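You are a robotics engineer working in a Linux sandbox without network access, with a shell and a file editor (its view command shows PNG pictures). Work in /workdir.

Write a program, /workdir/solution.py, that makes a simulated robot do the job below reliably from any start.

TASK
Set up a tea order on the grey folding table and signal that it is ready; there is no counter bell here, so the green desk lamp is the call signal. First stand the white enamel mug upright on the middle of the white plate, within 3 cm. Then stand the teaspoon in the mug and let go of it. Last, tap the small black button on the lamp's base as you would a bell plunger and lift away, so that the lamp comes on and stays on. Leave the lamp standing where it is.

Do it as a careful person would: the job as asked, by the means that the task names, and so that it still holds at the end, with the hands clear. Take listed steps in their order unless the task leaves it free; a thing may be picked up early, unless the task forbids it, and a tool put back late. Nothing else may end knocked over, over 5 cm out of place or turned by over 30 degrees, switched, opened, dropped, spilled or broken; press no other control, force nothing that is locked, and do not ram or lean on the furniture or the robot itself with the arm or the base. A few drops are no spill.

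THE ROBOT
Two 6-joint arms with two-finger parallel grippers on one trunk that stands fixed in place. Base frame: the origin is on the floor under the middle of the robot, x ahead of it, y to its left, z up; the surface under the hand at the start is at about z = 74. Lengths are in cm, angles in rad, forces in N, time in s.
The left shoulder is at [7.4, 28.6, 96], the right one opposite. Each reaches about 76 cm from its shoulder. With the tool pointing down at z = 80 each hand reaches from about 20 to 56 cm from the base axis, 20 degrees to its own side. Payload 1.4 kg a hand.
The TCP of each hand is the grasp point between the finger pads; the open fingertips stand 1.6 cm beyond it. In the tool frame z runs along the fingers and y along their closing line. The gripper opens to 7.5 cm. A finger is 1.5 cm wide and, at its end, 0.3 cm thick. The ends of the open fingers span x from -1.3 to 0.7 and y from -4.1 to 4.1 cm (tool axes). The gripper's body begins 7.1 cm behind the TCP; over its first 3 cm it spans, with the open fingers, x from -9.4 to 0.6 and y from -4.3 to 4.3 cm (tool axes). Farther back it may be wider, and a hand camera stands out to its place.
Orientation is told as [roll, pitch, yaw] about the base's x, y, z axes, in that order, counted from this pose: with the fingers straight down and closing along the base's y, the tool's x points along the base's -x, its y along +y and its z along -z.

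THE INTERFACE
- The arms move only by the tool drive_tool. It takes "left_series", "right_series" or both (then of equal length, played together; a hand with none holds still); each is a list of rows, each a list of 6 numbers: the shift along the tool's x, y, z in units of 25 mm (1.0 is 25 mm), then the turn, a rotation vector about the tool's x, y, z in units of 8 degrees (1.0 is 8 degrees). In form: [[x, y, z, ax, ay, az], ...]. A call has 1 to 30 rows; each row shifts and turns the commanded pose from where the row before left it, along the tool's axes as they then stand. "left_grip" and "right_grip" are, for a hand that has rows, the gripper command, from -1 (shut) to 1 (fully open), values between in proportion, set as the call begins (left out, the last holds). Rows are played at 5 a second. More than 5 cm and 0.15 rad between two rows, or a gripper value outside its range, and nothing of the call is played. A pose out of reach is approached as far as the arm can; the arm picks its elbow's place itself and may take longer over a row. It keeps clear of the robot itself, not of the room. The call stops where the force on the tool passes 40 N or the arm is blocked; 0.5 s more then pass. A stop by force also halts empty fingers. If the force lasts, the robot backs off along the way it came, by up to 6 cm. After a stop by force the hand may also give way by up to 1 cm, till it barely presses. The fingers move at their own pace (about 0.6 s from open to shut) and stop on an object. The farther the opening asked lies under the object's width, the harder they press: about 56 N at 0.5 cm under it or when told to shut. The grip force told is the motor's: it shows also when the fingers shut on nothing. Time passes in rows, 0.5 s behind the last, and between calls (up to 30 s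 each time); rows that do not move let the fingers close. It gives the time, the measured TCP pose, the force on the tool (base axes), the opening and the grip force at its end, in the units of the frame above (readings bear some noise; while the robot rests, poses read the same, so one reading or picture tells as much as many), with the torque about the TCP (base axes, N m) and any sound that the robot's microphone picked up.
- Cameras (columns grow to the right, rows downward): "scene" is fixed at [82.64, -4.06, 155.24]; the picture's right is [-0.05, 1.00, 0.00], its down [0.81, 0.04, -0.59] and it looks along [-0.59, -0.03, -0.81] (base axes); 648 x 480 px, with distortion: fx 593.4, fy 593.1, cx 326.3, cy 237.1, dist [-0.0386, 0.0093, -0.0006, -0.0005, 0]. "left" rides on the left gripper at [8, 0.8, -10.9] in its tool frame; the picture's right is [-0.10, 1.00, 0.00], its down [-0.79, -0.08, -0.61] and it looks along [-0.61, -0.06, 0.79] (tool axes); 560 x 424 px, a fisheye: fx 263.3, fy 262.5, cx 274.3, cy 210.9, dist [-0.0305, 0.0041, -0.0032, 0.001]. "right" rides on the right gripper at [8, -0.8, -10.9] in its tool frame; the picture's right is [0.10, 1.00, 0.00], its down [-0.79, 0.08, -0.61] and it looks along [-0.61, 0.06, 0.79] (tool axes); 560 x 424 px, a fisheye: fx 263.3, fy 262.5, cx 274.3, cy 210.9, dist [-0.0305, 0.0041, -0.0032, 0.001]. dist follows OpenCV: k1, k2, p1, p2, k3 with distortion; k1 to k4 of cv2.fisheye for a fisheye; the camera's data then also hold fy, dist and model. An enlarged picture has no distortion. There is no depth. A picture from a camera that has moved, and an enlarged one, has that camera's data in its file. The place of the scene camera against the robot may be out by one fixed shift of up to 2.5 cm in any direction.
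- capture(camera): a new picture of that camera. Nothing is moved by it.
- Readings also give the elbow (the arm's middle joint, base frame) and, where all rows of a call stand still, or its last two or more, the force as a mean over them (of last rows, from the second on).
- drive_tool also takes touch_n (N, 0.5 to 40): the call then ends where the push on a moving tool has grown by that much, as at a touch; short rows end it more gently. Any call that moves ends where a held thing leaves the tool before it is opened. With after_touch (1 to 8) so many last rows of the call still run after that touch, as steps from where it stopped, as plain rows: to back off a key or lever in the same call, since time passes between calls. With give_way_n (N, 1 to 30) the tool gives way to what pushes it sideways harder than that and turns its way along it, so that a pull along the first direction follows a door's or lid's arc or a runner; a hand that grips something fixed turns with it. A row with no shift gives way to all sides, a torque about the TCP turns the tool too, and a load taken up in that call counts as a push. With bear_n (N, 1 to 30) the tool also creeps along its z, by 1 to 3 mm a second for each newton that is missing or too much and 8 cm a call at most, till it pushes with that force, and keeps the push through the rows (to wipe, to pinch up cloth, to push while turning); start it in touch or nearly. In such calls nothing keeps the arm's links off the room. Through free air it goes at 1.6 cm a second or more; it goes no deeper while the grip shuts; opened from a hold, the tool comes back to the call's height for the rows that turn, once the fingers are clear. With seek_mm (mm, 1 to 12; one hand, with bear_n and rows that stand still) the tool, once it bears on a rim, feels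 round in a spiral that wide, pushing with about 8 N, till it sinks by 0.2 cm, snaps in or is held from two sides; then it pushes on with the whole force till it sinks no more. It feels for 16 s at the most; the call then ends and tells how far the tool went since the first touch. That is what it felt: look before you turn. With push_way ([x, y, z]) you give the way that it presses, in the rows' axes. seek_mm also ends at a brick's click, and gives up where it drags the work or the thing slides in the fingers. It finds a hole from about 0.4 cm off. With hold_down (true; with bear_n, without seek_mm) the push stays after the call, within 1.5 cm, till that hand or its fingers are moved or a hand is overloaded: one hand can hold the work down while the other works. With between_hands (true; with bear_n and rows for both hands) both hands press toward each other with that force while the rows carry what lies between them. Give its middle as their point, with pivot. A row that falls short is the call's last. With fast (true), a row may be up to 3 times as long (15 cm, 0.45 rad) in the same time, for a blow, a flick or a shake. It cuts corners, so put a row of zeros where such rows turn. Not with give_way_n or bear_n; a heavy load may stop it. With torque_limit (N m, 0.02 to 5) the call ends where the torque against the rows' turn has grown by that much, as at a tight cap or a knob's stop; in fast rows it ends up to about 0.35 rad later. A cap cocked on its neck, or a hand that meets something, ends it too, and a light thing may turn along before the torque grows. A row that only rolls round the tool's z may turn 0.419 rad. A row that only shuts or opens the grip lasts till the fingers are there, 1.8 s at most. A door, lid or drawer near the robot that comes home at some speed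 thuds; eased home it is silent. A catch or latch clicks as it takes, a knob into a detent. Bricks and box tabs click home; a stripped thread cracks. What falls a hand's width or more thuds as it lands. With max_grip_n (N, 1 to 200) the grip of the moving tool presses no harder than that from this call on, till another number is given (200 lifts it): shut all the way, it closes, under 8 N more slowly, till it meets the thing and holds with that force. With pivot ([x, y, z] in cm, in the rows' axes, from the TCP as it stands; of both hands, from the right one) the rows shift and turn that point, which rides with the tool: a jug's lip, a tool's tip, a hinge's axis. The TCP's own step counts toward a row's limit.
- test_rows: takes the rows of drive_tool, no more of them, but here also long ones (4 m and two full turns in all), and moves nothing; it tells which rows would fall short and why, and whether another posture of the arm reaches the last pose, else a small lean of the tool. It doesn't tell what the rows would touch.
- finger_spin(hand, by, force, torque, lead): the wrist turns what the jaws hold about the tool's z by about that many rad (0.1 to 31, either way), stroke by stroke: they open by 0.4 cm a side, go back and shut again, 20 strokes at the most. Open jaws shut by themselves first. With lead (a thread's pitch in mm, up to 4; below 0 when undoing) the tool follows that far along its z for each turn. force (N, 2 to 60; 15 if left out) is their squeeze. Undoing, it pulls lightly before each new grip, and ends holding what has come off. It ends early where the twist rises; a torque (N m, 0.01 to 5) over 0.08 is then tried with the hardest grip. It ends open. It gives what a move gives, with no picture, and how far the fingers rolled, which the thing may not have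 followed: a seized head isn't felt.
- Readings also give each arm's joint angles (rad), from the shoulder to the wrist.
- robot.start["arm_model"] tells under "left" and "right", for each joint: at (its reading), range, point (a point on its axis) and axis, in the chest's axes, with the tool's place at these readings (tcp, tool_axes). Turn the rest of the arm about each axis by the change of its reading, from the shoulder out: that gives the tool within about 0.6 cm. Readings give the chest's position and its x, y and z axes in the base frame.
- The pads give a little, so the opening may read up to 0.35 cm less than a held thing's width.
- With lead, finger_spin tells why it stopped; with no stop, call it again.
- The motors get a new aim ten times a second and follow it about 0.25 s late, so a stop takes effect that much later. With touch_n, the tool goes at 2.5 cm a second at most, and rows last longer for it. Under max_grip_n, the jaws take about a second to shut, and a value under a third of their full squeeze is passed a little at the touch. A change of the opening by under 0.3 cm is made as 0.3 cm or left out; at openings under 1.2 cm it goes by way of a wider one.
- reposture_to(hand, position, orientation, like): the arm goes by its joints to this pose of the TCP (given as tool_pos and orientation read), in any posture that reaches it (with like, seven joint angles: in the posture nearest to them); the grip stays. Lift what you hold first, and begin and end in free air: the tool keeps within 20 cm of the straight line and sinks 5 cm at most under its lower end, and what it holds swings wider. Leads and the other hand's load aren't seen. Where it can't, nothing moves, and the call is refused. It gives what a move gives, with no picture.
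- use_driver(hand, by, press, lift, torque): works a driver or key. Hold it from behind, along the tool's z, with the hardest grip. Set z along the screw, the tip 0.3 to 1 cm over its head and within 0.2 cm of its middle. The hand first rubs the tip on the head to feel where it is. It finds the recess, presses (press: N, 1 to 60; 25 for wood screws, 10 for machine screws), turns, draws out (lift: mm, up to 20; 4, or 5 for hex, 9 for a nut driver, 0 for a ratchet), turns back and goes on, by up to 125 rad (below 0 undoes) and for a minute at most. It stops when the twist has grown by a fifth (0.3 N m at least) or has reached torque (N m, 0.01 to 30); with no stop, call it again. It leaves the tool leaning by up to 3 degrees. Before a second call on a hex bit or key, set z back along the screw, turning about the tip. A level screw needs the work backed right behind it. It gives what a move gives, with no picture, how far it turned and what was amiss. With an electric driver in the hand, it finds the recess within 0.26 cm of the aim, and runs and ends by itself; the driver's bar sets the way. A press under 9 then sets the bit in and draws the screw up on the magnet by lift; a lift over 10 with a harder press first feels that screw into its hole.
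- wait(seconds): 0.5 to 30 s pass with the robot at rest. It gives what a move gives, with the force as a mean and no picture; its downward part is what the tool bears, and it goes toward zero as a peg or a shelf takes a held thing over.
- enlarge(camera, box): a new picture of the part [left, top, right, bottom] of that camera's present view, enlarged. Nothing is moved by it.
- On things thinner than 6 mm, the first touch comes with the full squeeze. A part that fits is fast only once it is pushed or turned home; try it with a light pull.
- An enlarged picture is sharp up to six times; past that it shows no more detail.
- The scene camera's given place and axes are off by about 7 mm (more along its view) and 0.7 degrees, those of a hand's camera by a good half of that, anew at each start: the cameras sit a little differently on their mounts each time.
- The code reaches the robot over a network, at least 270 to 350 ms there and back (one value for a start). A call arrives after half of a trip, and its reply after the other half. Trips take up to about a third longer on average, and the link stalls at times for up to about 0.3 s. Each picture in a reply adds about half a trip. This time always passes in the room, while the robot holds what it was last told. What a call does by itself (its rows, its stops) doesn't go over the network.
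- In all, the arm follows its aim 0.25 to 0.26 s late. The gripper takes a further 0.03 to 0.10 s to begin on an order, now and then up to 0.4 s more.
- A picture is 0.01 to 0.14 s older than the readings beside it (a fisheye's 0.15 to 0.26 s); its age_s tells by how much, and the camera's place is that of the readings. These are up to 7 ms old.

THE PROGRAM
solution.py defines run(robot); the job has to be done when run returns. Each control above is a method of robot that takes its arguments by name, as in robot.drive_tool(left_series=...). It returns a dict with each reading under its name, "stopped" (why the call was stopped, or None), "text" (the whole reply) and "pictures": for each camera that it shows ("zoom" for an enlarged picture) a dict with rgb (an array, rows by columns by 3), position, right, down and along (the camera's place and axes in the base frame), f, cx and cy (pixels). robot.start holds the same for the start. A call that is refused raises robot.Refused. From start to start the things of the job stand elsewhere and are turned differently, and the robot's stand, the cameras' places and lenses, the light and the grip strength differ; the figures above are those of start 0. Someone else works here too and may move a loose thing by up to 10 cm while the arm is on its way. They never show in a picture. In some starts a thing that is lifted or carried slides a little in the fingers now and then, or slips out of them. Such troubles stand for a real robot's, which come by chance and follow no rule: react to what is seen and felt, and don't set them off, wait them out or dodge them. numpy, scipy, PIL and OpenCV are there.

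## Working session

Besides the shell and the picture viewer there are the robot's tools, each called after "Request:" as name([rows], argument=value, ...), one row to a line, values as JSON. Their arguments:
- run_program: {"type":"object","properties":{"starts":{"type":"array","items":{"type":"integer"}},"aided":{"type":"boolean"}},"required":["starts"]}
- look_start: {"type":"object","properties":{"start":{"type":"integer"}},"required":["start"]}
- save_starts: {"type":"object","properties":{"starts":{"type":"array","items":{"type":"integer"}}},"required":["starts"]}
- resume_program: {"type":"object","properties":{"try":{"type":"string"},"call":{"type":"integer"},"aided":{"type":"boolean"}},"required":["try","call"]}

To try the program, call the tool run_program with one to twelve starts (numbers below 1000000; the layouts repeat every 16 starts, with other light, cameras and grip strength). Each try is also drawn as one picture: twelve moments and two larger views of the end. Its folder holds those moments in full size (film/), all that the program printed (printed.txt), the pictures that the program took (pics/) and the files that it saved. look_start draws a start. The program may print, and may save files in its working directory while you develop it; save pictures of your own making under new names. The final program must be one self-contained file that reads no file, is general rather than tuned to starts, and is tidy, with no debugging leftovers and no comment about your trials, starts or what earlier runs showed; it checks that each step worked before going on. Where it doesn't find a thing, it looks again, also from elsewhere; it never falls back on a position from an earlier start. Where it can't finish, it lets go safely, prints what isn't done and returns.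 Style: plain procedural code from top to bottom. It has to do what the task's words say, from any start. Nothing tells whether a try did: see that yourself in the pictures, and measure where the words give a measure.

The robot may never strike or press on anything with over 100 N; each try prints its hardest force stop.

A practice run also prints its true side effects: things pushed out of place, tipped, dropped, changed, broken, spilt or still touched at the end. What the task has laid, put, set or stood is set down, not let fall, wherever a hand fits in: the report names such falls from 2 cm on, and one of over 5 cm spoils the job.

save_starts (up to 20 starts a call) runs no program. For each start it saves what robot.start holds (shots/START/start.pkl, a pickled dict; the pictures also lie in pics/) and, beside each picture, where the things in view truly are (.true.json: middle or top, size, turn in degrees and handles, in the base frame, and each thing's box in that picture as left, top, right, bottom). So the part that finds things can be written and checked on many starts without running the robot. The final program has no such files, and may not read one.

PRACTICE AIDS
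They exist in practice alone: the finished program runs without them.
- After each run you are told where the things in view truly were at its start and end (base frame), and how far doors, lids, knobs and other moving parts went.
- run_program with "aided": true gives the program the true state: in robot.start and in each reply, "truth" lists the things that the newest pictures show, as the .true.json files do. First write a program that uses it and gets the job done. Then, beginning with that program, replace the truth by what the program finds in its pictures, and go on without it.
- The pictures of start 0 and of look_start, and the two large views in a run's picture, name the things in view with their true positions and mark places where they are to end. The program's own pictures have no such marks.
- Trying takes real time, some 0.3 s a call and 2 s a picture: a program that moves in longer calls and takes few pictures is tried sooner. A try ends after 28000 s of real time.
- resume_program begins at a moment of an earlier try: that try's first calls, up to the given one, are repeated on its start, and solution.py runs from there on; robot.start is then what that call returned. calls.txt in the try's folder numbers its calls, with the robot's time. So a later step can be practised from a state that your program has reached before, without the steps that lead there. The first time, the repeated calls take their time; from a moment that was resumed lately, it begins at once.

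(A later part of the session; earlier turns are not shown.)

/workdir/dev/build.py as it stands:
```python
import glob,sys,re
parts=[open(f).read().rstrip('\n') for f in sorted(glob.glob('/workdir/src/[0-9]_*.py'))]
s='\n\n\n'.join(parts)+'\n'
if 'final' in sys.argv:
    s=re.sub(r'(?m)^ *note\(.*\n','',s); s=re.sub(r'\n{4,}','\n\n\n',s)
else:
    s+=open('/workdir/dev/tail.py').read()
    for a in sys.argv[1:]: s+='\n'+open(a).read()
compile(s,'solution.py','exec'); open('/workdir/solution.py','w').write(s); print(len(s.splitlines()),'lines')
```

Request:
run_program(starts=[81,82,84,85,86,87,88,89], aided=true)

```text
start 81: the program ran to its end; ended at 246 s after 138 calls; force stops 0; side effects: none; picture: runs/026_start81/film.png
truly, at the start (base frame, cm): enamel mug middle [56.9, -7.5, 78.0], turned -90.0 degrees; side plate middle [32.6, 5.2, 75.0], turned -151.0 degrees; teaspoon middle [32.4, 24.4, 74.7], turned 2.0 degrees; lamp button middle [54.2, 22.3, 76.6], slid to -0.0 (shut 0.0, open 0.3); lamp neck middle [59.5, 23.7, 91.3], turned to 0.2 degrees (shut -35.0, open 30.0); lamp gooseneck middle [60.7, 18.2, 96.7], turned to -0.0 degrees (shut -70.0, open 70.0); lamp shade middle [62.7, 11.4, 97.9], turned to 0.0 degrees (shut -50.0, open 40.0); desk lamp middle [59.2, 20.3, 80.8], turned -90.0 degrees; packet of labels middle [60.8, 33.6, 74.6], turned -90.0 degrees
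truly, at the end (base frame, cm): enamel mug middle [32.6, 4.6, 78.6], turned -79.0 degrees; side plate middle [32.6, 5.2, 75.0], turned -151.0 degrees; teaspoon middle [32.2, 4.1, 80.4], turned 61.0 degrees; lamp button middle [54.2, 22.3, 76.6], slid to -0.0 (shut 0.0, open 0.3); lamp neck middle [59.4, 23.7, 91.3], turned to 0.3 degrees (shut -35.0, open 30.0); lamp gooseneck middle [60.7, 18.2, 96.7], turned to -0.0 degrees (shut -70.0, open 70.0); packet of labels middle [60.8, 33.6, 74.6], turned -90.0 degrees; desk lamp middle [59.2, 20.3, 80.8], turned -90.0 degrees; lamp shade middle [62.6, 11.4, 97.8], turned to 0.1 degrees (shut -50.0, open 40.0)
truly, parts that move: lamp button slides from 0 (shut) to 3 (open) mm: -0 at the start, -0 to -0 on the way, -0 at the end; lamp neck turns from -35 (shut) to 30 (open) degrees: 0.2 at the start, 0.2 to 0.3 on the way, 0.3 at the end; lamp gooseneck turns from -70 (shut) to 70 (open) degrees: -0 at the start, -0 to -0 on the way, -0 at the end; lamp shade turns from -50 (shut) to 40 (open) degrees: 0 at the start, 0 to 0.1 on the way, 0.1 at the end; locking tongue turns from 0 (shut) to 60 (open) degrees: -6 at the start, -6 to -6 on the way, -6 at the end
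Done: mug on the plate
Done: teaspoon in the mug
Done: lamp on

start 82: the program ran to its end; ended at 236 s after 131 calls; force stops 0; side effects: none; picture: runs/026_start82/film.png
truly, at the start (base frame, cm): enamel mug middle [50.8, -11.9, 78.0], turned -90.0 degrees; side plate middle [31.9, -2.9, 75.0], turned -170.0 degrees; teaspoon middle [30.8, 26.8, 74.7], turned 140.0 degrees; lamp button middle [49.2, 17.3, 76.6], slid to -0.0 (shut 0.0, open 0.3); lamp neck middle [54.5, 18.7, 91.3], turned to 0.2 degrees (shut -35.0, open 30.0); lamp gooseneck middle [55.7, 13.2, 96.7], turned to -0.0 degrees (shut -70.0, open 70.0); lamp shade middle [57.7, 6.4, 97.9], turned to 0.0 degrees (shut -50.0, open 40.0); desk lamp middle [54.2, 15.3, 80.8], turned -90.0 degrees; packet of labels middle [55.8, 28.6, 74.6], turned -90.0 degrees; pencil eraser middle [62.5, 28.1, 74.8], turned -98.0 degrees
truly, at the end (base frame, cm): enamel mug middle [32.4, -3.4, 78.6], turned -81.0 degrees; side plate middle [31.9, -2.9, 75.0], turned -170.0 degrees; teaspoon middle [33.9, -4.1, 81.0], turned 137.0 degrees; lamp button middle [49.1, 17.3, 76.6], slid to -0.0 (shut 0.0, open 0.3); lamp neck middle [54.4, 18.7, 91.3], turned to 0.3 degrees (shut -35.0, open 30.0); lamp gooseneck middle [55.6, 13.2, 96.7], turned to -0.0 degrees (shut -70.0, open 70.0); packet of labels middle [55.8, 28.6, 74.6], turned -90.0 degrees; desk lamp middle [54.1, 15.3, 80.8], turned -90.0 degrees; pencil eraser middle [62.5, 28.1, 74.8], turned -98.0 degrees; lamp shade middle [57.6, 6.4, 97.8], turned to 0.1 degrees (shut -50.0, open 40.0)
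truly, parts that move: lamp button slides from 0 (shut) to 3 (open) mm: -0 at the start, -0 to -0 on the way, -0 at the end; lamp neck turns from -35 (shut) to 30 (open) degrees: 0.2 at the start, 0.2 to 0.3 on the way, 0.3 at the end; lamp gooseneck turns from -70 (shut) to 70 (open) degrees: -0 at the start, -0 to -0 on the way, -0 at the end; lamp shade turns from -50 (shut) to 40 (open) degrees: 0 at the start, 0 to 0.1 on the way, 0.1 at the end; locking tongue turns from 0 (shut) to 60 (open) degrees: -6 at the start, -6 to -6 on the way, -6 at the end; locking tab turns from 0 (shut) to 90 (open) degrees: -0 at the start, -0 to -0 on the way, -0 at the end
Done: mug on the plate
Done: teaspoon in the mug
Done: lamp on

start 84: the program ran to its end; ended at 272 s after 164 calls; force stops 0; side effects: none; picture: runs/026_start84/film.png
truly, at the start (base frame, cm): enamel mug middle [63.0, -24.6, 78.0], turned -90.0 degrees; side plate middle [35.7, -10.0, 75.0], turned 104.0 degrees; teaspoon middle [45.7, 19.8, 74.7], turned -110.0 degrees; lamp button middle [59.2, 17.3, 76.6], slid to -0.0 (shut 0.0, open 0.3); lamp gooseneck middle [65.7, 13.2, 96.7], turned to -0.0 degrees (shut -70.0, open 70.0); lamp neck middle [64.5, 18.7, 91.3], turned to 0.2 degrees (shut -35.0, open 30.0); lamp shade middle [67.7, 6.4, 97.9], turned to 0.0 degrees (shut -50.0, open 40.0)
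truly, at the end (base frame, cm): enamel mug middle [35.8, -10.5, 78.6], turned -91.0 degrees; side plate middle [35.7, -10.0, 75.0], turned 104.0 degrees; teaspoon middle [38.0, -9.0, 80.5], turned -157.0 degrees; lamp button middle [59.2, 17.3, 76.6], slid to -0.0 (shut 0.0, open 0.3); lamp neck middle [64.5, 18.7, 91.3], turned to 0.3 degrees (shut -35.0, open 30.0); packet of labels middle [65.8, 28.6, 74.6], turned -90.0 degrees; lamp gooseneck middle [65.7, 13.2, 96.7], turned to -0.0 degrees (shut -70.0, open 70.0)
truly, parts that move: lamp button slides from 0 (shut) to 3 (open) mm: -0 at the start, -0 to -0 on the way, -0 at the end; lamp gooseneck turns from -70 (shut) to 70 (open) degrees: -0 at the start, -0 to -0 on the way, -0 at the end; lamp neck turns from -35 (shut) to 30 (open) degrees: 0.2 at the start, 0.2 to 0.3 on the way, 0.3 at the end; lamp shade turns from -50 (shut) to 40 (open) degrees: 0 at the start, 0 to 0.1 on the way, 0.1 at the end; locking tongue turns from 0 (shut) to 60 (open) degrees: -6 at the start, -6 to -6 on the way, -6 at the end; locking tab turns from 0 (shut) to 90 (open) degrees: -0 at the start, -0 to -0 on the way, -0 at the end
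Trying the mug again: the mug is no longer where it was
Done: mug on the plate
Done: teaspoon in the mug
Done: lamp on

start 85: the program ran to its end; ended at 243 s after 146 calls; force stops 0; side effects: none; picture: runs/026_start85/film.png
truly, at the start (base frame, cm): enamel mug middle [60.8, -21.6, 78.0], turned -90.0 degrees; side plate middle [43.5, -15.4, 75.0], turned -98.0 degrees; teaspoon middle [30.7, 25.4, 74.7], turned 55.0 degrees; lamp button middle [54.2, 17.3, 76.6], slid to -0.0 (shut 0.0, open 0.3); lamp gooseneck middle [60.7, 13.2, 96.7], turned to -0.0 degrees (shut -70.0, open 70.0); lamp neck middle [59.5, 18.7, 91.3], turned to 0.2 degrees (shut -35.0, open 30.0); lamp shade middle [62.7, 6.4, 97.9], turned to 0.0 degrees (shut -50.0, open 40.0); desk lamp middle [59.2, 15.3, 80.8], turned -90.0 degrees
truly, at the end (base frame, cm): enamel mug middle [44.0, -16.2, 78.6], turned -82.0 degrees; side plate middle [43.5, -15.4, 75.0], turned -98.0 degrees; teaspoon middle [43.2, -17.2, 80.8], turned 66.0 degrees; lamp button middle [54.2, 17.3, 76.6], slid to -0.0 (shut 0.0, open 0.3); lamp neck middle [59.5, 18.7, 91.3], turned to 0.3 degrees (shut -35.0, open 30.0); packet of labels middle [60.8, 28.6, 74.6], turned -90.0 degrees; lamp gooseneck middle [60.7, 13.2, 96.7], turned to -0.0 degrees (shut -70.0, open 70.0); desk lamp middle [59.2, 15.3, 80.8], turned -90.0 degrees
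truly, parts that move: lamp button slides from 0 (shut) to 3 (open) mm: -0 at the start, -0 to -0 on the way, -0 at the end; lamp gooseneck turns from -70 (shut) to 70 (open) degrees: -0 at the start, -0 to -0 on the way, -0 at the end; lamp neck turns from -35 (shut) to 30 (open) degrees: 0.2 at the start, 0.2 to 0.3 on the way, 0.3 at the end; lamp shade turns from -50 (shut) to 40 (open) degrees: 0 at the start, 0 to 0.1 on the way, 0.1 at the end; locking tongue turns from 0 (shut) to 60 (open) degrees: -6 at the start, -6 to -6 on the way, -6 at the end; locking tab turns from 0 (shut) to 90 (open) degrees: -0 at the start, -0 to -0 on the way, -0 at the end
Done: mug on the plate
Done: teaspoon in the mug
Done: lamp on

start 86: the program ran to its end; ended at 243 s after 143 calls; force stops 0; side effects: none; picture: runs/026_start86/film.png
truly, at the start (base frame, cm): enamel mug middle [61.3, -6.4, 78.0], turned -90.0 degrees; side plate middle [35.9, -16.4, 75.0], turned 106.0 degrees; teaspoon middle [30.2, 21.9, 74.7], turned -119.0 degrees; lamp button middle [54.2, 12.3, 76.6], slid to -0.0 (shut 0.0, open 0.3); lamp neck middle [59.5, 13.7, 91.3], turned to 0.2 degrees (shut -35.0, open 30.0); lamp gooseneck middle [60.7, 8.2, 96.7], turned to -0.0 degrees (shut -70.0, open 70.0); lamp shade middle [62.7, 1.4, 97.9], turned to 0.0 degrees (shut -50.0, open 40.0); desk lamp middle [59.2, 10.3, 80.8], turned -90.0 degrees; packet of labels middle [60.8, 23.6, 74.6], turned -90.0 degrees
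truly, at the end (base frame, cm): enamel mug middle [36.1, -17.0, 78.6], turned -98.0 degrees; side plate middle [35.9, -16.4, 75.0], turned 106.0 degrees; teaspoon middle [38.2, -16.8, 80.6], turned 176.0 degrees; lamp button middle [54.2, 12.3, 76.6], slid to -0.0 (shut 0.0, open 0.3); lamp neck middle [59.4, 13.7, 91.3], turned to 0.3 degrees (shut -35.0, open 30.0); packet of labels middle [60.8, 23.6, 74.6], turned -90.0 degrees
truly, parts that move: lamp button slides from 0 (shut) to 3 (open) mm: -0 at the start, -0 to -0 on the way, -0 at the end; lamp neck turns from -35 (shut) to 30 (open) degrees: 0.2 at the start, 0.2 to 0.3 on the way, 0.3 at the end; lamp gooseneck turns from -70 (shut) to 70 (open) degrees: -0 at the start, -0 to -0 on the way, -0 at the end; lamp shade turns from -50 (shut) to 40 (open) degrees: 0 at the start, 0 to 0.1 on the way, 0.1 at the end
Done: mug on the plate
Done: teaspoon in the mug
Done: lamp on

start 87: the program ran to its end; ended at 228 s after 135 calls; force stops 0; side effects: none; picture: runs/026_start87/film.png
truly, at the start (base frame, cm): enamel mug middle [54.8, -18.8, 78.0], turned -90.0 degrees; side plate middle [34.8, -8.0, 75.0], turned 63.0 degrees; teaspoon middle [39.8, 20.3, 74.7], turned -158.0 degrees; lamp button middle [54.2, 22.3, 76.6], slid to -0.0 (shut 0.0, open 0.3); lamp gooseneck middle [60.7, 18.2, 96.7], turned to -0.0 degrees (shut -70.0, open 70.0); lamp neck middle [59.5, 23.7, 91.3], turned to 0.2 degrees (shut -35.0, open 30.0); lamp shade middle [62.7, 11.4, 97.9], turned to 0.0 degrees (shut -50.0, open 40.0); desk lamp middle [59.2, 20.3, 80.8], turned -90.0 degrees; packet of labels middle [60.8, 33.6, 74.6], turned -90.0 degrees
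truly, at the end (base frame, cm): enamel mug middle [35.3, -8.6, 78.6], turned -82.0 degrees; side plate middle [34.8, -8.0, 75.0], turned 63.0 degrees; teaspoon middle [36.1, -9.1, 80.6], turned 143.0 degrees; lamp button middle [54.2, 22.3, 76.6], slid to -0.0 (shut 0.0, open 0.3); lamp neck middle [59.4, 23.7, 91.3], turned to 0.3 degrees (shut -35.0, open 30.0); lamp gooseneck middle [60.7, 18.2, 96.7], turned to -0.0 degrees (shut -70.0, open 70.0); packet of labels middle [60.8, 33.6, 74.6], turned -90.0 degrees; desk lamp middle [59.2, 20.3, 80.8], turned -90.0 degrees; lamp shade middle [62.6, 11.4, 97.8], turned to 0.1 degrees (shut -50.0, open 40.0)
truly, parts that move: lamp button slides from 0 (shut) to 3 (open) mm: -0 at the start, -0 to -0 on the way, -0 at the end; lamp gooseneck turns from -70 (shut) to 70 (open) degrees: -0 at the start, -0 to -0 on the way, -0 at the end; lamp neck turns from -35 (shut) to 30 (open) degrees: 0.2 at the start, 0.2 to 0.3 on the way, 0.3 at the end; lamp shade turns from -50 (shut) to 40 (open) degrees: 0 at the start, 0 to 0.1 on the way, 0.1 at the end; locking tongue turns from 0 (shut) to 60 (open) degrees: -6 at the start, -6 to -6 on the way, -6 at the end; locking tab turns from 0 (shut) to 90 (open) degrees: -0 at the start, -0 to -0 on the way, -0 at the end
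Done: mug on the plate
Done: teaspoon in the mug
Done: lamp on

start 88: the program ran to its end; ended at 236 s after 134 calls; force stops 0; side effects: none; picture: runs/026_start88/film.png
truly, at the start (base frame, cm): enamel mug middle [55.9, -15.7, 78.0], turned -90.0 degrees; side plate middle [36.6, -3.0, 75.0], turned 97.0 degrees; teaspoon middle [31.3, 25.5, 74.7], turned 30.0 degrees; lamp button middle [54.2, 17.3, 76.6], slid to -0.0 (shut 0.0, open 0.3); lamp gooseneck middle [60.7, 13.2, 96.7], turned to -0.0 degrees (shut -70.0, open 70.0); lamp neck middle [59.5, 18.7, 91.3], turned to 0.2 degrees (shut -35.0, open 30.0); lamp shade middle [62.7, 6.4, 97.9], turned to 0.0 degrees (shut -50.0, open 40.0); desk lamp middle [59.2, 15.3, 80.8], turned -90.0 degrees; packet of labels middle [60.8, 28.6, 74.6], turned -90.0 degrees
truly, at the end (base frame, cm): enamel mug middle [36.9, -3.8, 78.6], turned -83.0 degrees; side plate middle [36.6, -3.0, 75.0], turned 97.0 degrees; teaspoon middle [36.0, -4.5, 80.7], turned 62.0 degrees; lamp button middle [54.2, 17.3, 76.6], slid to -0.0 (shut 0.0, open 0.3); lamp neck middle [59.4, 18.7, 91.3], turned to 0.3 degrees (shut -35.0, open 30.0); packet of labels middle [60.8, 28.6, 74.6], turned -90.0 degrees; lamp gooseneck middle [60.7, 13.2, 96.7], turned to -0.0 degrees (shut -70.0, open 70.0)
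truly, parts that move: lamp button slides from 0 (shut) to 3 (open) mm: -0 at the start, -0 to -0 on the way, -0 at the end; lamp gooseneck turns from -70 (shut) to 70 (open) degrees: -0 at the start, -0 to -0 on the way, -0 at the end; lamp neck turns from -35 (shut) to 30 (open) degrees: 0.2 at the start, 0.2 to 0.3 on the way, 0.3 at the end; lamp shade turns from -50 (shut) to 40 (open) degrees: 0 at the start, 0 to 0.1 on the way, 0.1 at the end; locking tongue turns from 0 (shut) to 60 (open) degrees: -6 at the start, -6 to -6 on the way, -6 at the end; locking tab turns from 0 (shut) to 90 (open) degrees: -0 at the start, -0 to -0 on the way, -0 at the end
Done: mug on the plate
Done: teaspoon in the mug
Done: lamp on

start 89: the program ran to its end; ended at 235 s after 133 calls; force stops 0; side effects: none; picture: runs/026_start89/film.png
truly, at the start (base frame, cm): enamel mug middle [58.1, -15.7, 78.0], turned -90.0 degrees; side plate middle [39.7, -11.1, 75.0], turned 96.0 degrees; teaspoon middle [41.9, 15.6, 74.7], turned -72.0 degrees; lamp button middle [59.2, 17.3, 76.6], slid to -0.0 (shut 0.0, open 0.3); lamp gooseneck middle [65.7, 13.2, 96.7], turned to -0.0 degrees (shut -70.0, open 70.0); lamp neck middle [64.5, 18.7, 91.3], turned to 0.2 degrees (shut -35.0, open 30.0); lamp shade middle [67.7, 6.4, 97.9], turned to 0.0 degrees (shut -50.0, open 40.0); desk lamp middle [64.2, 15.3, 80.8], turned -90.0 degrees
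truly, at the end (base frame, cm): enamel mug middle [39.9, -11.6, 78.6], turned -81.0 degrees; side plate middle [39.7, -11.1, 75.0], turned 97.0 degrees; teaspoon middle [41.7, -9.6, 80.6], turned -179.0 degrees; lamp button middle [59.2, 17.3, 76.6], slid to -0.0 (shut 0.0, open 0.3); lamp neck middle [64.5, 18.7, 91.3], turned to 0.3 degrees (shut -35.0, open 30.0)
truly, parts that move: lamp button slides from 0 (shut) to 3 (open) mm: -0 at the start, -0 to -0 on the way, -0 at the end; lamp gooseneck turns from -70 (shut) to 70 (open) degrees: -0 at the start, -0 to -0 on the way, -0 at the end; lamp neck turns from -35 (shut) to 30 (open) degrees: 0.2 at the start, 0.2 to 0.3 on the way, 0.3 at the end; lamp shade turns from -50 (shut) to 40 (open) degrees: 0 at the start, 0 to 0.1 on the way, 0.1 at the end; locking tongue turns from 0 (shut) to 60 (open) degrees: -6 at the start, -6 to -6 on the way, -6 at the end
Done: mug on the plate
Done: teaspoon in the mug
Done: lamp on
```

```bash
cd /workdir && python3 dev/build.py final && python3 dev/lint.py && wc -l solution.py && ls runs | tail -5
```

```text
1585 lines
undefined set()
1585 solution.py
026_start85
026_start86
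026_start87
026_start88
026_start89
```

```bash
cd /workdir && sed -n 1,520p solution.py
```

```text
"""Tea order: mug onto the plate, teaspoon into the mug, then tap the lamp on.

Lengths are in cm. A pose is [x, y, z, heading, pitch, roll] with angles in degrees;
a positive pitch leans the fingers toward the heading.
"""
from itertools import compress

import cv2
import numpy as np
from scipy.ndimage import maximum_filter1d
from scipy.optimize import least_squares
from scipy.spatial.distance import cdist
from scipy.spatial.transform import Rotation

UP = np.array([0.0, 0.0, 1.0])
TABLE = 74.0
WORK_AREA = np.array([45.0, 0.0, TABLE])

# The robot.
OTHER = {'left': 'right', 'right': 'left'}
SHOULDER = {'left': np.array([6.0, 30.0, 96.0]), 'right': np.array([6.0, -30.0, 96.0])}
TOOL_DOWN = np.diag([-1.0, 1.0, -1.0])
UPPER_ARM, FOREARM, WRIST_LINK = 26.4, 25.22, 7.38
WRIST_TO_TCP = np.array([4.33, 0.0, 16.7])
JOINT_MIN = np.array([-2.5, -1.5, 0.24, -1.536, -1.536, -2.059])
JOINT_MAX = np.array([2.5, 2.0, 3.054, 1.536, 1.536, 2.059])
HAND_WEIGHT_AT = np.array([-3.3, 0.0, -11.0])
CAMERA_IN_TOOL = np.array([8.0, 0.0, -10.9])
CLEAR_OF_FINGERS = np.array([-0.31, 0.0, 0.95])
FARTHEST = 66.0
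FINGERTIP = np.array([0.1, 0.0, 1.55])
FINGERTIP_EDGE = np.array([0.4, 0.0, 1.5])
FINGER_PAD = np.array([-0.3, 0.0, 0.3])
MARGIN = 3.0
FULL_OPENING = 7.5
EMPTY = 0.12
PRESSING_LEAD, PRESSING_FORCE = 1.0, 7.0
STILL = [0.0] * 6
REST = {'left': np.array([28.0, 40, 98, 0, 10, 0]), 'right': np.array([28.0, -46, 98, 0, 10, 0])}
# Poses from which each hand's camera takes in the table.
LOOKOUTS = {
    'right': [(32, -22, 96, 0, 8, 0), (40, -26, 94, 55, 15, 0), (39, -4, 95, -40, 13, 0), (30, -12, 92, 15, 28, 0)],
    'left': [(33, 16, 96, -10, 0, 0), (40, 20, 92, 10, 10, 0), (35, -3, 95, 22, 18, 0), (38, 14, 95, -55, 18, 0)]}
# Likely sizes of what is calibrated. For an arm: six joint offsets, the sag of two wrist joints, its height,
# and the shift and turn of its camera. For the scene camera: its shift and turn.
ARM_ERROR_SIZES = np.repeat([0.04, 0.001, 0.0025, 0.3, 0.35, 0.007], [6, 1, 1, 1, 3, 3])
ERROR_SIZES = {'left': ARM_ERROR_SIZES, 'right': ARM_ERROR_SIZES, 'scene': np.repeat([1.5, 0.015], 3)}
# Balls (x, y from the pad, z, radius) that fill one finger, tip first.
FINGER = [(-0.3, 0.15, 1.0, 0.6), (0.1, 0.4, -1.0, 0.6), (-1.2, 0.4, -1.0, 0.6), (0.0, 0.9, -3.0, 0.8),
          (-2.4, 0.7, -3.0, 0.7), (-0.2, 1.7, -5.0, 0.9), (-4.5, 0.9, -5.0, 0.8), (-0.2, 2.6, -6.8, 0.9),
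          (-4.5, 1.6, -6.8, 0.9), (-8.4, 1.1, -6.6, 0.9)]
FINGER_END_BALLS = 10
# Balls (x, y, z, radius) that fill the gripper's body, its motor and the camera on its bracket.
PALM = [(x, y, -8.4, 1.4) for x in (-8.3, -4.4, -0.5) for y in (-3.2, 0.0, 3.2)] + [
    (-8.3, 0, -11.0, 1.8), (-4.3, 0, -12.0, 3.2), (-4.3, 0, -15.5, 3.2),
    (2.0, 0, -13.0, 1.0), (5.0, 0, -12.4, 1.0), (8.6, 0, -11.7, 2.2)]

# The things: radius and height above the table of the rim by which each is seen.
RIM = {'plate': (10.0, 1.9), 'mug': (4.25, 7.75)}
LEAST_SHARE = {'plate': 0.45, 'mug': 0.6}
PLATE_FLOOR = 0.7
PLATE_WELL = 6.2
MUG_FLOOR = 0.5
MUG_FOOT = 3.7
SPOON_GRIP = -2.2
EDGE_ROLL = 7.0
SPOON_OPENINGS = (3.0, 1.8)
SPOON_DIP = 10.5
SPOON_BOWL = 4.7
MUG_OPENING = 3.6
MIDDLE_TOWARD_HANDLE = 0.6
NEAR_MIDDLE, FAR_OFF_MIDDLE = 1.5, 2.1
CARRY_HEIGHT = 4.0
HANDLE_COST = 1.0
# Points (from the mug's axis, below its rim) along the outer part of its handle.
HANDLE = np.array([(5.4, 0.7), (6.2, 0.9), (6.9, 1.5), (7.3, 2.5), (7.1, 3.5), (6.5, 4.4)])
# The lamp in its own frame, as cones (from, to, radius, radius): foot, stem and neck, shade.
LAMP_FOOT = ((0, 0, 0), (0, 0, 2.2), 8.8, 8.3)
LAMP_NECK = [((0, 5.4, 0), (0, 5.4, 14), 1.2, 1.0), ((0, 5.6, 13.5), (0.8, 0.3, 20.8), 1.0, 1.0),
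             ((0.8, 0.5, 20.6), (2.2, -4.6, 24.6), 1.0, 1.0)]
LAMP_SHADE = [((2.3, -4.6, 29.2), (3.2, -8.2, 24.6), 2.5, 2.8), ((3.2, -8.2, 24.6), (3.7, -10.2, 22.0), 3.0, 4.4),
              ((3.7, -10.2, 22.0), (4.6, -13.5, 17.7), 4.4, 5.3)]
BUTTON_ON_LAMP = np.array([-5.0, 2.0, 2.3])
COLLAR_WIDTH = 2.2
CAP_HEIGHT = 0.55
HOVER = 3.0
LIT_SPOT = np.array([4.0, -20.0, 0.0])
# The teaspoon as it lies, from its middle toward the bowl: (place, height, half width).
SPOON = np.array([(-6.6, 0.15, 0.45), (-5.5, 0.2, 0.48), (-4.5, 0.3, 0.45), (-3.5, 0.45, 0.4), (-2.5, 0.6, 0.35),
                  (-1.5, 0.8, 0.3), (-0.5, 0.95, 0.25), (0.5, 1.15, 0.2), (1.5, 1.25, 0.2),
                  (3.2, 0.9, 1.1), (4.0, 0.8, 1.4), (4.8, 0.8, 1.45), (5.6, 0.8, 1.3), (6.3, 0.8, 0.95)])
BEYOND_SPOON = np.array([(-8.2, 0.1, 0.6), (-7.5, 0.1, 0.5), (7.5, 0.8, 0.6), (8.2, 0.8, 0.8)])
SPOON_HALF = 7.0
SPOON_MIDDLE = 0.7
MOTTLED = 0.08
SPOON_SHOWS = 0.24


class Setback(Exception):
    """A step did not go as planned."""


# ---------------------------------------------------------------- geometry

def turn(vector):
    return cv2.Rodrigues(np.asarray(vector, float))[0]


def unit(v):
    return v / np.linalg.norm(v, axis=-1, keepdims=True)


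def level(degrees):
    """Level unit vectors with these headings."""
    a = np.radians(degrees)
    return np.stack([np.cos(a), np.sin(a), np.zeros_like(a)], -1)


def heading_of(v):
    return np.degrees(np.arctan2(v[..., 1], v[..., 0]))


def wrap(degrees):
    return (degrees + 180.0) % 360.0 - 180.0


def grid(*ranges):
    """Every combination of the ranges, one to a row."""
    return np.stack(np.meshgrid(*ranges, indexing='ij'), -1).reshape(-1, len(ranges)).astype(float)


def axes_of(poses):
    angles = np.asarray(poses, float)[..., [4, 5, 3]] * [-1, 1, 1]
    return Rotation.from_euler('yxz', angles, degrees=True).as_matrix() @ TOOL_DOWN


def pose_of(P, R):
    pitch, roll, heading = Rotation.from_matrix(R @ TOOL_DOWN).as_euler('yxz', degrees=True)
    return np.r_[P, heading, -pitch, roll]


def read_pose(reading, hand):
    R = Rotation.from_euler('xyz', reading[hand + '_orientation']).as_matrix() @ TOOL_DOWN
    return pose_of(reading[hand + '_tool_pos'], R)


def poses_with(point_in_tool, place, heading, pitch, roll=0.0):
    """The poses that bring a point of the tool to a place."""
    angles = np.stack(np.broadcast_arrays(np.asarray(heading, float), pitch, roll), -1)
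    R = axes_of(np.concatenate([angles, angles], -1))
    return np.concatenate([place - np.einsum('...ij,...j->...i', R, point_in_tool), angles], -1)


def shifted(poses, by):
    poses = np.array(poses, float)
    poses[..., :3] += by
    return poses


def between(a, b, step=2.5, degrees=6.0):
    """Poses from just after a up to b."""
    n = np.ceil(max(np.linalg.norm(b[:3] - a[:3]) / step, np.linalg.norm(b[3:] - a[3:]) / degrees, 1))
    return np.linspace(a, b, int(n) + 1)[1:]


# ---------------------------------------------------------------- the arm and what it must keep clear of

def solve_arm(hand, P, R):
    """For tool places P and axes R: the room left to the joint limits, and each joint's axis and point."""
    root = SHOULDER[hand]
    wrist, z = P - R @ WRIST_TO_TCP, R[:, :, 2]
    swing = heading_of(wrist - root)
    out, side = level(swing), level(swing + 90)
    lean = np.arctan2((z * out).sum(1), -z[:, 2])
    along = np.sin(lean)[:, None] * out - np.cos(lean)[:, None] * UP
    front = np.cross(along, side)
    shoulder, knuckle = root + 2.0 * out, wrist - WRIST_LINK * along
    r, h = ((knuckle - shoulder) * out).sum(1), knuckle[:, 2] - root[2]
    bend = np.arccos(np.clip((r * r + h * h - UPPER_ARM ** 2 - FOREARM ** 2) / (2 * UPPER_ARM * FOREARM), -1, 1))
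    lift = np.arctan2(r, h) - np.arctan2(FOREARM * np.sin(bend), UPPER_ARM + FOREARM * np.cos(bend))
    elbow = shoulder + UPPER_ARM * (np.sin(lift)[:, None] * out + np.cos(lift)[:, None] * UP)
    q = np.c_[np.radians(swing), lift, bend + 0.24, np.pi - lean - lift - bend - 0.24,
              np.arcsin(np.clip((z * side).sum(1), -1, 1)),
              np.arctan2(-(R[:, :, 1] * front).sum(1), -(R[:, :, 0] * front).sum(1))]
    room = np.minimum(q - JOINT_MIN, JOINT_MAX - q)
    room[:, 2] = np.minimum(room[:, 2], (UPPER_ARM + FOREARM - np.hypot(r, h)) / 10)
    return (room.min(1), np.stack([UP + 0 * out, side, side, side, front, z], 1),
            np.stack([root + 0 * out, shoulder, elbow, knuckle, wrist, wrist], 1))


def joint_levers(hand, P, R):
    """How an offset in each joint, the wrist's sag under the hand and the arm's height shift and turn the tool."""
    _, axes, points = solve_arm(hand, P, R)
    levers = np.concatenate([np.cross(axes, P[:, None] - points), axes], 2)
    weight = np.cross((P + R @ HAND_WEIGHT_AT)[:, None] - points, -UP)
    sag = levers * (weight * axes).sum(2, keepdims=True)
    return np.concatenate([levers, sag[:, 3:5], np.broadcast_to([0, 0, 1, 0, 0, 0], (len(P), 1, 6))], 1)


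def arm_balls(hand, poses, opening, load=()):
    """Balls that fill the hand, its load and the forearm at each pose, their radii, and the joints' room."""
    P, R = poses[:, :3], axes_of(poses)
    room, axes, points = solve_arm(hand, P, R)
    own = np.array([(x, s * (opening / 2 + y), z, r) for x, y, z, r in FINGER for s in (-1, 1)] + PALM + list(load))
    links = [points[:, 2] + t * (points[:, 3] - points[:, 2]) for t in np.linspace(0, 1, 6)]
    links += [points[:, 4], points[:, 4] + 4.0 * axes[:, 4]]
    X = np.concatenate([P[:, None] + np.einsum('nij,bj->nbi', R, own[:, :3]), np.stack(links, 1)], 1)
    return X, np.r_[own[:, 3], np.full(len(links), 4.2)], room


def cone_gap(X, a, b, radius_a, radius_b):
    """How far points lie outside a solid cone with flat ends."""
    a, b = np.asarray(a, float), np.asarray(b, float)
    length = np.linalg.norm(b - a)
    s = (X - a) @ (b - a) / length
    radius = radius_a + (radius_b - radius_a) * np.clip(s / length, 0, 1)
    off, end = np.sqrt(np.maximum(((X - a) ** 2).sum(-1) - s * s, 0)) - radius, np.maximum(-s, s - length)
    return np.hypot(np.maximum(off, 0), np.maximum(end, 0)) + np.minimum(np.maximum(off, end), 0)


def lamp_point(lamp, point):
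    """A point of the lamp's own frame in the base frame; lamp is [x, y, heading]."""
    return np.array([lamp[0], lamp[1], TABLE]) + np.asarray(point) @ turn(np.radians(lamp[2]) * UP).T


def off_plate_middle(world, X):
    return np.linalg.norm(X[..., :2] - world['plate'][:2], axis=-1)


def ground_under(world, X):
    """The height of the plate or the table under points."""
    radius, height = RIM['plate']
    profile = [PLATE_WELL, radius - 0.1, radius + 0.2], [PLATE_FLOOR, height, 0]
    return TABLE + np.interp(off_plate_middle(world, X), *profile)


def gaps_to_things(X, world):
    """The distance of points from each thing that is known."""
    gaps = {'table': X[..., 2] - TABLE,
            'trunk': np.minimum(np.hypot(np.maximum(X[..., 0] - 17.0, 0), np.maximum(X[..., 2] - 86.0, 0)),
                                np.hypot(X[..., 0] + 3.0, X[..., 1]) - 5.0)}
    if 'plate' in world:
        gaps['plate'] = cone_gap(X, world['plate'] - 2 * UP, world['plate'], 10.0, 10.0)
    if 'mug' in world:
        mug = world['mug']
        gaps['mug'] = cone_gap(X, mug - 8 * UP, mug + 0.2 * UP, 4.1, 4.3)
        if 'handle' in world:
            loop, across = mug + 5.2 * level(world['handle']) - 3 * UP, 0.7 * level(world['handle'] + 90)
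            gaps['handle'] = cone_gap(X, loop - across, loop + across, 2.4, 2.4)
        if 'spoon stands' in world:
            gaps['spoon'] = cone_gap(X, mug, mug + 4.5 * UP, 4.5, 6.5)
    if 'lamp' in world:
        L = (X - lamp_point(world['lamp'], (0, 0, 0))) @ turn(np.radians(world['lamp'][2]) * UP)
        gaps['foot'] = cone_gap(L, *LAMP_FOOT)
        gaps['lamp'] = np.min([cone_gap(L, *part) for part in LAMP_NECK + LAMP_SHADE], 0) - 1.0
    return gaps


# ---------------------------------------------------------------- pictures

def project(pic, X):
    """The pixels at which a picture shows points."""
    x, y, z = np.moveaxis((X - pic['position']) @ pic['axes'].T, -1, 0)
    k = pic['dist']
    if pic['model'] == 'fisheye':
        r = np.hypot(x, y) + 1e-9
        angle = np.arctan2(r, z)
        a2 = np.minimum(angle * angle, 2.0)
        scale = angle * (1 + a2 * (k[0] + a2 * (k[1] + a2 * (k[2] + a2 * k[3])))) / r
        u, v = x * scale, y * scale
    else:
        u, v = x / np.maximum(z, 1.0), y / np.maximum(z, 1.0)
        r2 = np.minimum(u * u + v * v, 2.0)
        scale = 1 + r2 * (k[0] + r2 * (k[1] + r2 * k[4]))
        u, v = (u * scale + 2 * k[2] * u * v + k[3] * (r2 + 2 * u * u),
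                v * scale + 2 * k[3] * u * v + k[2] * (r2 + 2 * v * v))
    return np.stack([pic['f'] * u + pic['cx'], pic['fy'] * v + pic['cy']], -1)


def prepare(raw, camera, reading):
    """A picture with its maps of brightness, warmth, greenness and mottle, placed as the robot tells."""
    log = np.log(cv2.GaussianBlur(raw['rgb'].astype(np.float32), (0, 0), 0.7) + 8)
    red, green, blue = log[..., 0], log[..., 1], log[..., 2]
    mottle = np.minimum(np.sqrt(np.abs(cv2.cornerMinEigenVal(log.mean(2), 7))) / MOTTLED, 1)
    pic = {'camera': camera, 'f': raw['f'], 'fy': raw.get('fy', raw['f']), 'cx': raw['cx'], 'cy': raw['cy'],
           'model': raw.get('model'), 'dist': raw.get('dist', np.zeros(5)),
           'position': np.array(raw['position'], float), 'axes': np.array([raw['right'], raw['down'], raw['along']]),
           'maps': np.dstack([log.mean(2), red - blue, green - (red + blue) / 2, mottle])}
    pic['told'], pic['light'] = (pic['position'], pic['axes']), np.percentile(pic['maps'][..., 0], 85)
    if camera != 'scene':
        pose = read_pose(reading, camera)
        pic['tool'], pic['opening'] = (pose[:3], axes_of(pose)), reading[camera + '_opening']
        pic['levers'] = joint_levers(camera, pose[None, :3], axes_of(pose[None]))[0]
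    return pic


def corrected(pic, errors):
    """The picture with its camera where the calibration puts it."""
    position, axes = pic['told']
    error = errors[pic['camera']]
    if pic['camera'] == 'scene':
        return dict(pic, position=position + error[:3], axes=axes @ turn(error[3:]).T)
    P, R = pic['tool']
    off = error[:9] @ pic['levers']
    spin = turn(off[3:])
    return dict(pic, position=P + off[:3] + spin @ (position + R @ error[9:12] - P),
                axes=axes @ (spin @ turn(R @ error[12:])).T, hand=(P + off[:3], spin @ R))


def at_pixels(image, px):
    """Values of an image at any array of pixels."""
    n = px[..., 0].size
    flat = np.resize(px.astype(np.float32), (n // 1024 + 1, 1024, 2))
    values = cv2.remap(image, flat, None, cv2.INTER_LINEAR, borderMode=cv2.BORDER_REPLICATE)
    return values.reshape((-1,) + image.shape[2:])[:n].reshape(px.shape[:-1] + image.shape[2:])


def in_view(pic, px):
    return ((px > 3) & (px < np.array(pic['maps'].shape[1::-1]) - 4)).all(-1)


def top_view(pic, centre, half, cell):
    """The maps resampled on a level square, with x along the rows and y along the columns."""
    steps = np.arange(-half, half + 1) * cell
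    X = (grid(steps, steps, [0]) + centre).reshape(len(steps), len(steps), 3)
    return at_pixels(pic['maps'], project(pic, X)), X


def pixels_per_cm(pic, X):
    return pic['f'] / np.linalg.norm(X - pic['position'], axis=-1)


# ---------------------------------------------------------------- the rims of plate and mug

def vote_for_rim(pic, kind, centre, reach):
    """The place within reach of centre where a level rim of this kind fits the picture best."""
    radius, cell = RIM[kind][0], 0.35
    slack = 0.12 * radius
    half, pad = int(reach / cell), int((radius + slack) / cell) + 4
    view, X = top_view(pic, centre, half + pad, cell)
    votes = np.zeros((2 * half + 1, 2 * half + 1))
    for u in level(np.arange(0, 360, 11.25)):
        gap = max(0.45, 2.2 / np.linalg.norm(project(pic, centre + u) - project(pic, centre))) / cell
        inner, outer = (cv2.warpAffine(view, np.array([[1, 0, s * gap * u[1]], [0, 1, s * gap * u[0]]]),
                                       view.shape[:2], borderMode=cv2.BORDER_REPLICATE) for s in (1, -1))
        if kind == 'mug':
            edge = (np.minimum(inner[..., 0], outer[..., 0]) - view[..., 0]) / 0.3
            edge = np.minimum(edge, 1) * np.clip((inner[..., 1] - view[..., 1]) / 0.05, 0, 1)
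        else:
            step = inner - outer
            edge = np.minimum(step[..., 1] / 0.1, step[..., 0] / 0.1 + 1) * (step[..., 1] < 0.3)
        edge = np.clip(edge, 0, 1) * (np.abs(inner[..., 2]) < 0.15)
        best = 0
        for off in np.arange(-slack, slack + 0.01, 0.3):
            i, j = np.round(pad + u[:2] * (radius + off) / cell).astype(int)
            best = np.maximum(best, edge[i:i + len(votes), j:j + len(votes)] * (1 - 0.25 * abs(off) / slack))
        votes += best
    i, j = np.unravel_index(votes.argmax(), votes.shape)
    return X[pad + i, pad + j]


def rim_points(kind, rim):
    """Points round a rim, which is given as its centre and its turn about x and y."""
    return rim[:3] + RIM[kind][0] * level(np.arange(0, 360, 5)) @ turn([rim[3], rim[4], 0]).T


def rim_edges(pic, kind, rim, span):
    """Search across an expected rim: which of its points show an edge, at which pixel, and the way across."""
    X = rim_points(kind, rim)
    px = project(pic, X)
    across = unit((np.roll(px, -1, 0) - np.roll(px, 1, 0))[:, ::-1] * [1, -1] + 1e-9)
    across *= np.sign(((px - px.mean(0)) * across).sum())
    scale = pixels_per_cm(pic, X)[:, None]
    width = np.maximum(0.4 * scale, 2.2)
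    steps = np.linspace(-1, 1, 61) * np.maximum(span * scale, 2.5)

    def beside(off):
        return at_pixels(pic['maps'], px[:, None] + (steps + off)[..., None] * across[:, None])

    inner, middle, outer = beside(-width), beside(0), beside(width)
    if kind == 'mug':
        edge = (np.minimum(inner, outer) - middle)[..., 0] / 0.4
        edge *= np.maximum(inner, outer)[..., 1] > middle[..., 1] + 0.02
    else:
        step = beside(-1.3) - beside(1.3)
        edge = np.minimum(step[..., 0], 1.0) / 0.4 + step[..., 1] / 0.15
        edge *= (np.abs(inner[..., 2]) < 0.15) & ((inner - outer)[..., 0] > -0.15)
    top = edge.max(1)
    near = np.abs(steps - np.take_along_axis(steps, edge.argmax(1)[:, None], 1)) < width
    weight = np.clip(edge - 0.6 * top[:, None], 0, None) * near
    px = px + across * ((weight * steps).sum(1) / (weight.sum(1) + 1e-9))[:, None]
    which = np.flatnonzero((top > 0.3) & in_view(pic, px))
    return which, px[which], across[which]


def fit_rim(pics, kind, rim, leeway):
    """Fit a rim to pictures, starting from rim and straying from it by about leeway.

    Gives the rim, the share of it that each picture shows, and the edges found in each.
    """
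    expected, radius = np.array(rim, float), RIM[kind][0]
    for span in (0.5 + 0.1 * radius, 0.3 + 0.06 * radius, 0.5, 0.35):
        edges = [rim_edges(pic, kind, rim, span) for pic in pics]

        def misfits(rim):
            X = rim_points(kind, rim)
            return [((project(pic, X[which]) - px) * across).sum(1) for pic, (which, px, across) in zip(pics, edges)]

        rim = least_squares(lambda r: np.concatenate(misfits(r) + [(r - expected) / leeway]), rim,
                            loss='cauchy', f_scale=2 * span, max_nfev=20).x
    near = [np.abs(m) < max(0.8, 0.1 * pixels_per_cm(pic, rim[:3])) for pic, m in zip(pics, misfits(rim))]
    edges = [tuple(part[good] for part in edge) for edge, good in zip(edges, near)]
    return rim, np.array([good.sum() / 72 for good in near]), edges


def standing_rim(kind, place):
    return np.array([place[0], place[1], TABLE + RIM[kind][1], 0.0, 0.0])


# ---------------------------------------------------------------- the lamp and its button

def lamp_surface():
    """Points just inside the green surfaces of the lamp, in its own frame."""
    ring = level(np.arange(0, 360, 30))
    points = [8.3 * ring + 0.9 * UP, 8.3 * level(np.arange(15, 360, 30)) + 0.9 * UP, 4.0 * ring[::2] + 2 * UP]
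    for a, b, _, radius in LAMP_SHADE:
        axis = unit(np.subtract(b, a))
        u = unit(np.cross(axis, UP))
        points.append(b - 0.4 * axis + (radius - 0.4) * ring[:, :2] @ [u, np.cross(axis, u)])
    return np.vstack(points + [LAMP_SHADE[0][0]])


def find_lamp(pics):
    """The lamp's [x, y, heading] that puts most of its surface on green, or None."""
    surface = lamp_surface()
    greens = [((pic['maps'][..., 2] > 0.2) & (pic['maps'][..., 1] > 0.25)).astype(np.float32) for pic in pics]
    tries = grid(np.arange(25, 85, 3.0), np.arange(-45, 45, 3.0), np.arange(-180, 180, 30))
    for step in (3.0, 1.2, 0.5, 0.2):
        c, s = level(tries[:, 2, None])[..., 0], level(tries[:, 2, None])[..., 1]
        X = np.stack([tries[:, :1] + c * surface[:, 0] - s * surface[:, 1],
                      tries[:, 1:2] + s * surface[:, 0] + c * surface[:, 1], TABLE + surface[:, 2] + 0 * c], -1)
        shares = []
        for pic, green in zip(pics, greens):
            px = project(pic, X)
            soft = cv2.GaussianBlur(green, (0, 0), 0.5 * step * pixels_per_cm(pic, X.mean((0, 1))))
            shares.append((at_pixels(soft, px) * in_view(pic, px)).mean(1))
        best = np.sum(shares, 0).argmax()
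        lamp = tries[best]
        around = np.linspace(-1.2, 1.2, 7) * step
        tries = lamp + grid(around, around, 7 * around)
    return lamp if np.max(shares, 0)[best] > 0.3 else None


def find_button(pic, near, reach):
    """Where the picture shows a dark spot of the button's size ringed by green, or None."""
    cell = 0.08
    view, X = top_view(pic, near, int(reach / cell), cell)
    green = view[..., 2] > 0.25
    if green.mean() < 0.1:
        return None
    dull = (view[..., 2] < 0.5 * np.median(view[..., 2][green])).astype(np.uint8)
    count, labels, stats, _ = cv2.connectedComponentsWithStats(dull)
    for k in range(1, count):
        left, top, width, height, area = stats[k]
        inside = min(left, top) > 0 and max(left + width, top + height) < len(view)
        if inside and 1.5 < area * cell ** 2 < 6.5 and max(width, height) * cell < 4.0:
            if np.median(view[..., 0][labels == k]) < np.median(view[..., 0][green]):
                return X[labels == k].mean(0)
    return None


# ---------------------------------------------------------------- the mug's handle and the teaspoon

def stands_out(pic, *points):
    """How the first points differ from both of the others (zero where they do not show), and the others' brightness."""
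    px = [project(pic, X) for X in points]
    on, a, b = (at_pixels(pic['maps'], p) for p in px)
    apart = on - np.clip(on, np.minimum(a, b), np.maximum(a, b))
    shows = in_view(pic, px[1]) & in_view(pic, px[2]) & (on[..., 2] < 0.3)
    return apart * shows[..., None], np.concatenate([a[..., 0], b[..., 0]], -1)


def find_handle(pics, mug):
    """The heading of the mug's handle, and how clearly it shows."""
    headings = np.arange(-180, 180, 3.0)
    X = mug + HANDLE[:, :1] * level(headings)[:, None] - HANDLE[:, 1:] * UP
    across = 1.2 * level(headings + 90)[:, None]
    score = 0
    for pic in pics:
        apart, _ = stands_out(pic, X, X + across, X - across)
        score += np.clip(apart[..., 0] / 0.25 + apart[..., 1] / 0.1, 0, 1).mean(1)
    score = sum(np.roll(score, k) for k in range(-2, 3)) / 5
    return headings[score.argmax()], score.max()


def spoon_scores(pics, centres, along, face):
    """How well spoons with these middles, directions and upper sides show, and how like the table it is beside them."""
    place, height, half_width = np.vstack([SPOON, BEYOND_SPOON]).T
    spine = centres[:, None] + place[:, None] * along[:, None] + (height[:, None] - SPOON_MIDDLE) * face[:, None]
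    beyond = np.abs(place) > SPOON_HALF
    bowl, handle = (place > 2) & ~beyond, (place < 2) & ~beyond
    scores, plain = [], []
    for pic in pics:
        across = unit(np.cross(spine - pic['position'], along[:, None]))
        facing = np.abs((across * np.cross(face, along)[:, None]).sum(-1))
        width = (half_width * np.maximum(facing, 0.3))[..., None]
        side = (width + np.maximum(0.3, 2.5 / pixels_per_cm(pic, spine))[..., None]) * across
        on = spine + np.array([-0.6, 0, 0.6])[:, None, None, None] * width * across
        apart, beside = stands_out(pic, on, spine + side, spine - side)
        clear = np.clip(np.abs(apart[..., 0]) / 0.5 + np.maximum(apart[..., 1], 0) / 0.15, 0, 1)
        ends = 1 - 0.7 * clear[..., beyond].max(0).mean(1)
        uneven = np.abs(beside - np.median(beside, 1, keepdims=True)).mean(1)
        plain.append(np.clip((beside.mean(1) - pic['light'] + 1.2) / 0.5, 0, 1) / (1 + (uneven / 0.45) ** 2))
        scores.append(np.sqrt(clear[..., bowl].mean((0, 2)) * clear[..., handle].mean((0, 2))) * ends)
    return np.array(scores), np.array(plain)


def bowl_places(pics, centre, reach, count):
    """The places on the table where the pictures show small mottled spots in light surroundings."""
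    cell, spots = 0.4, 0
```

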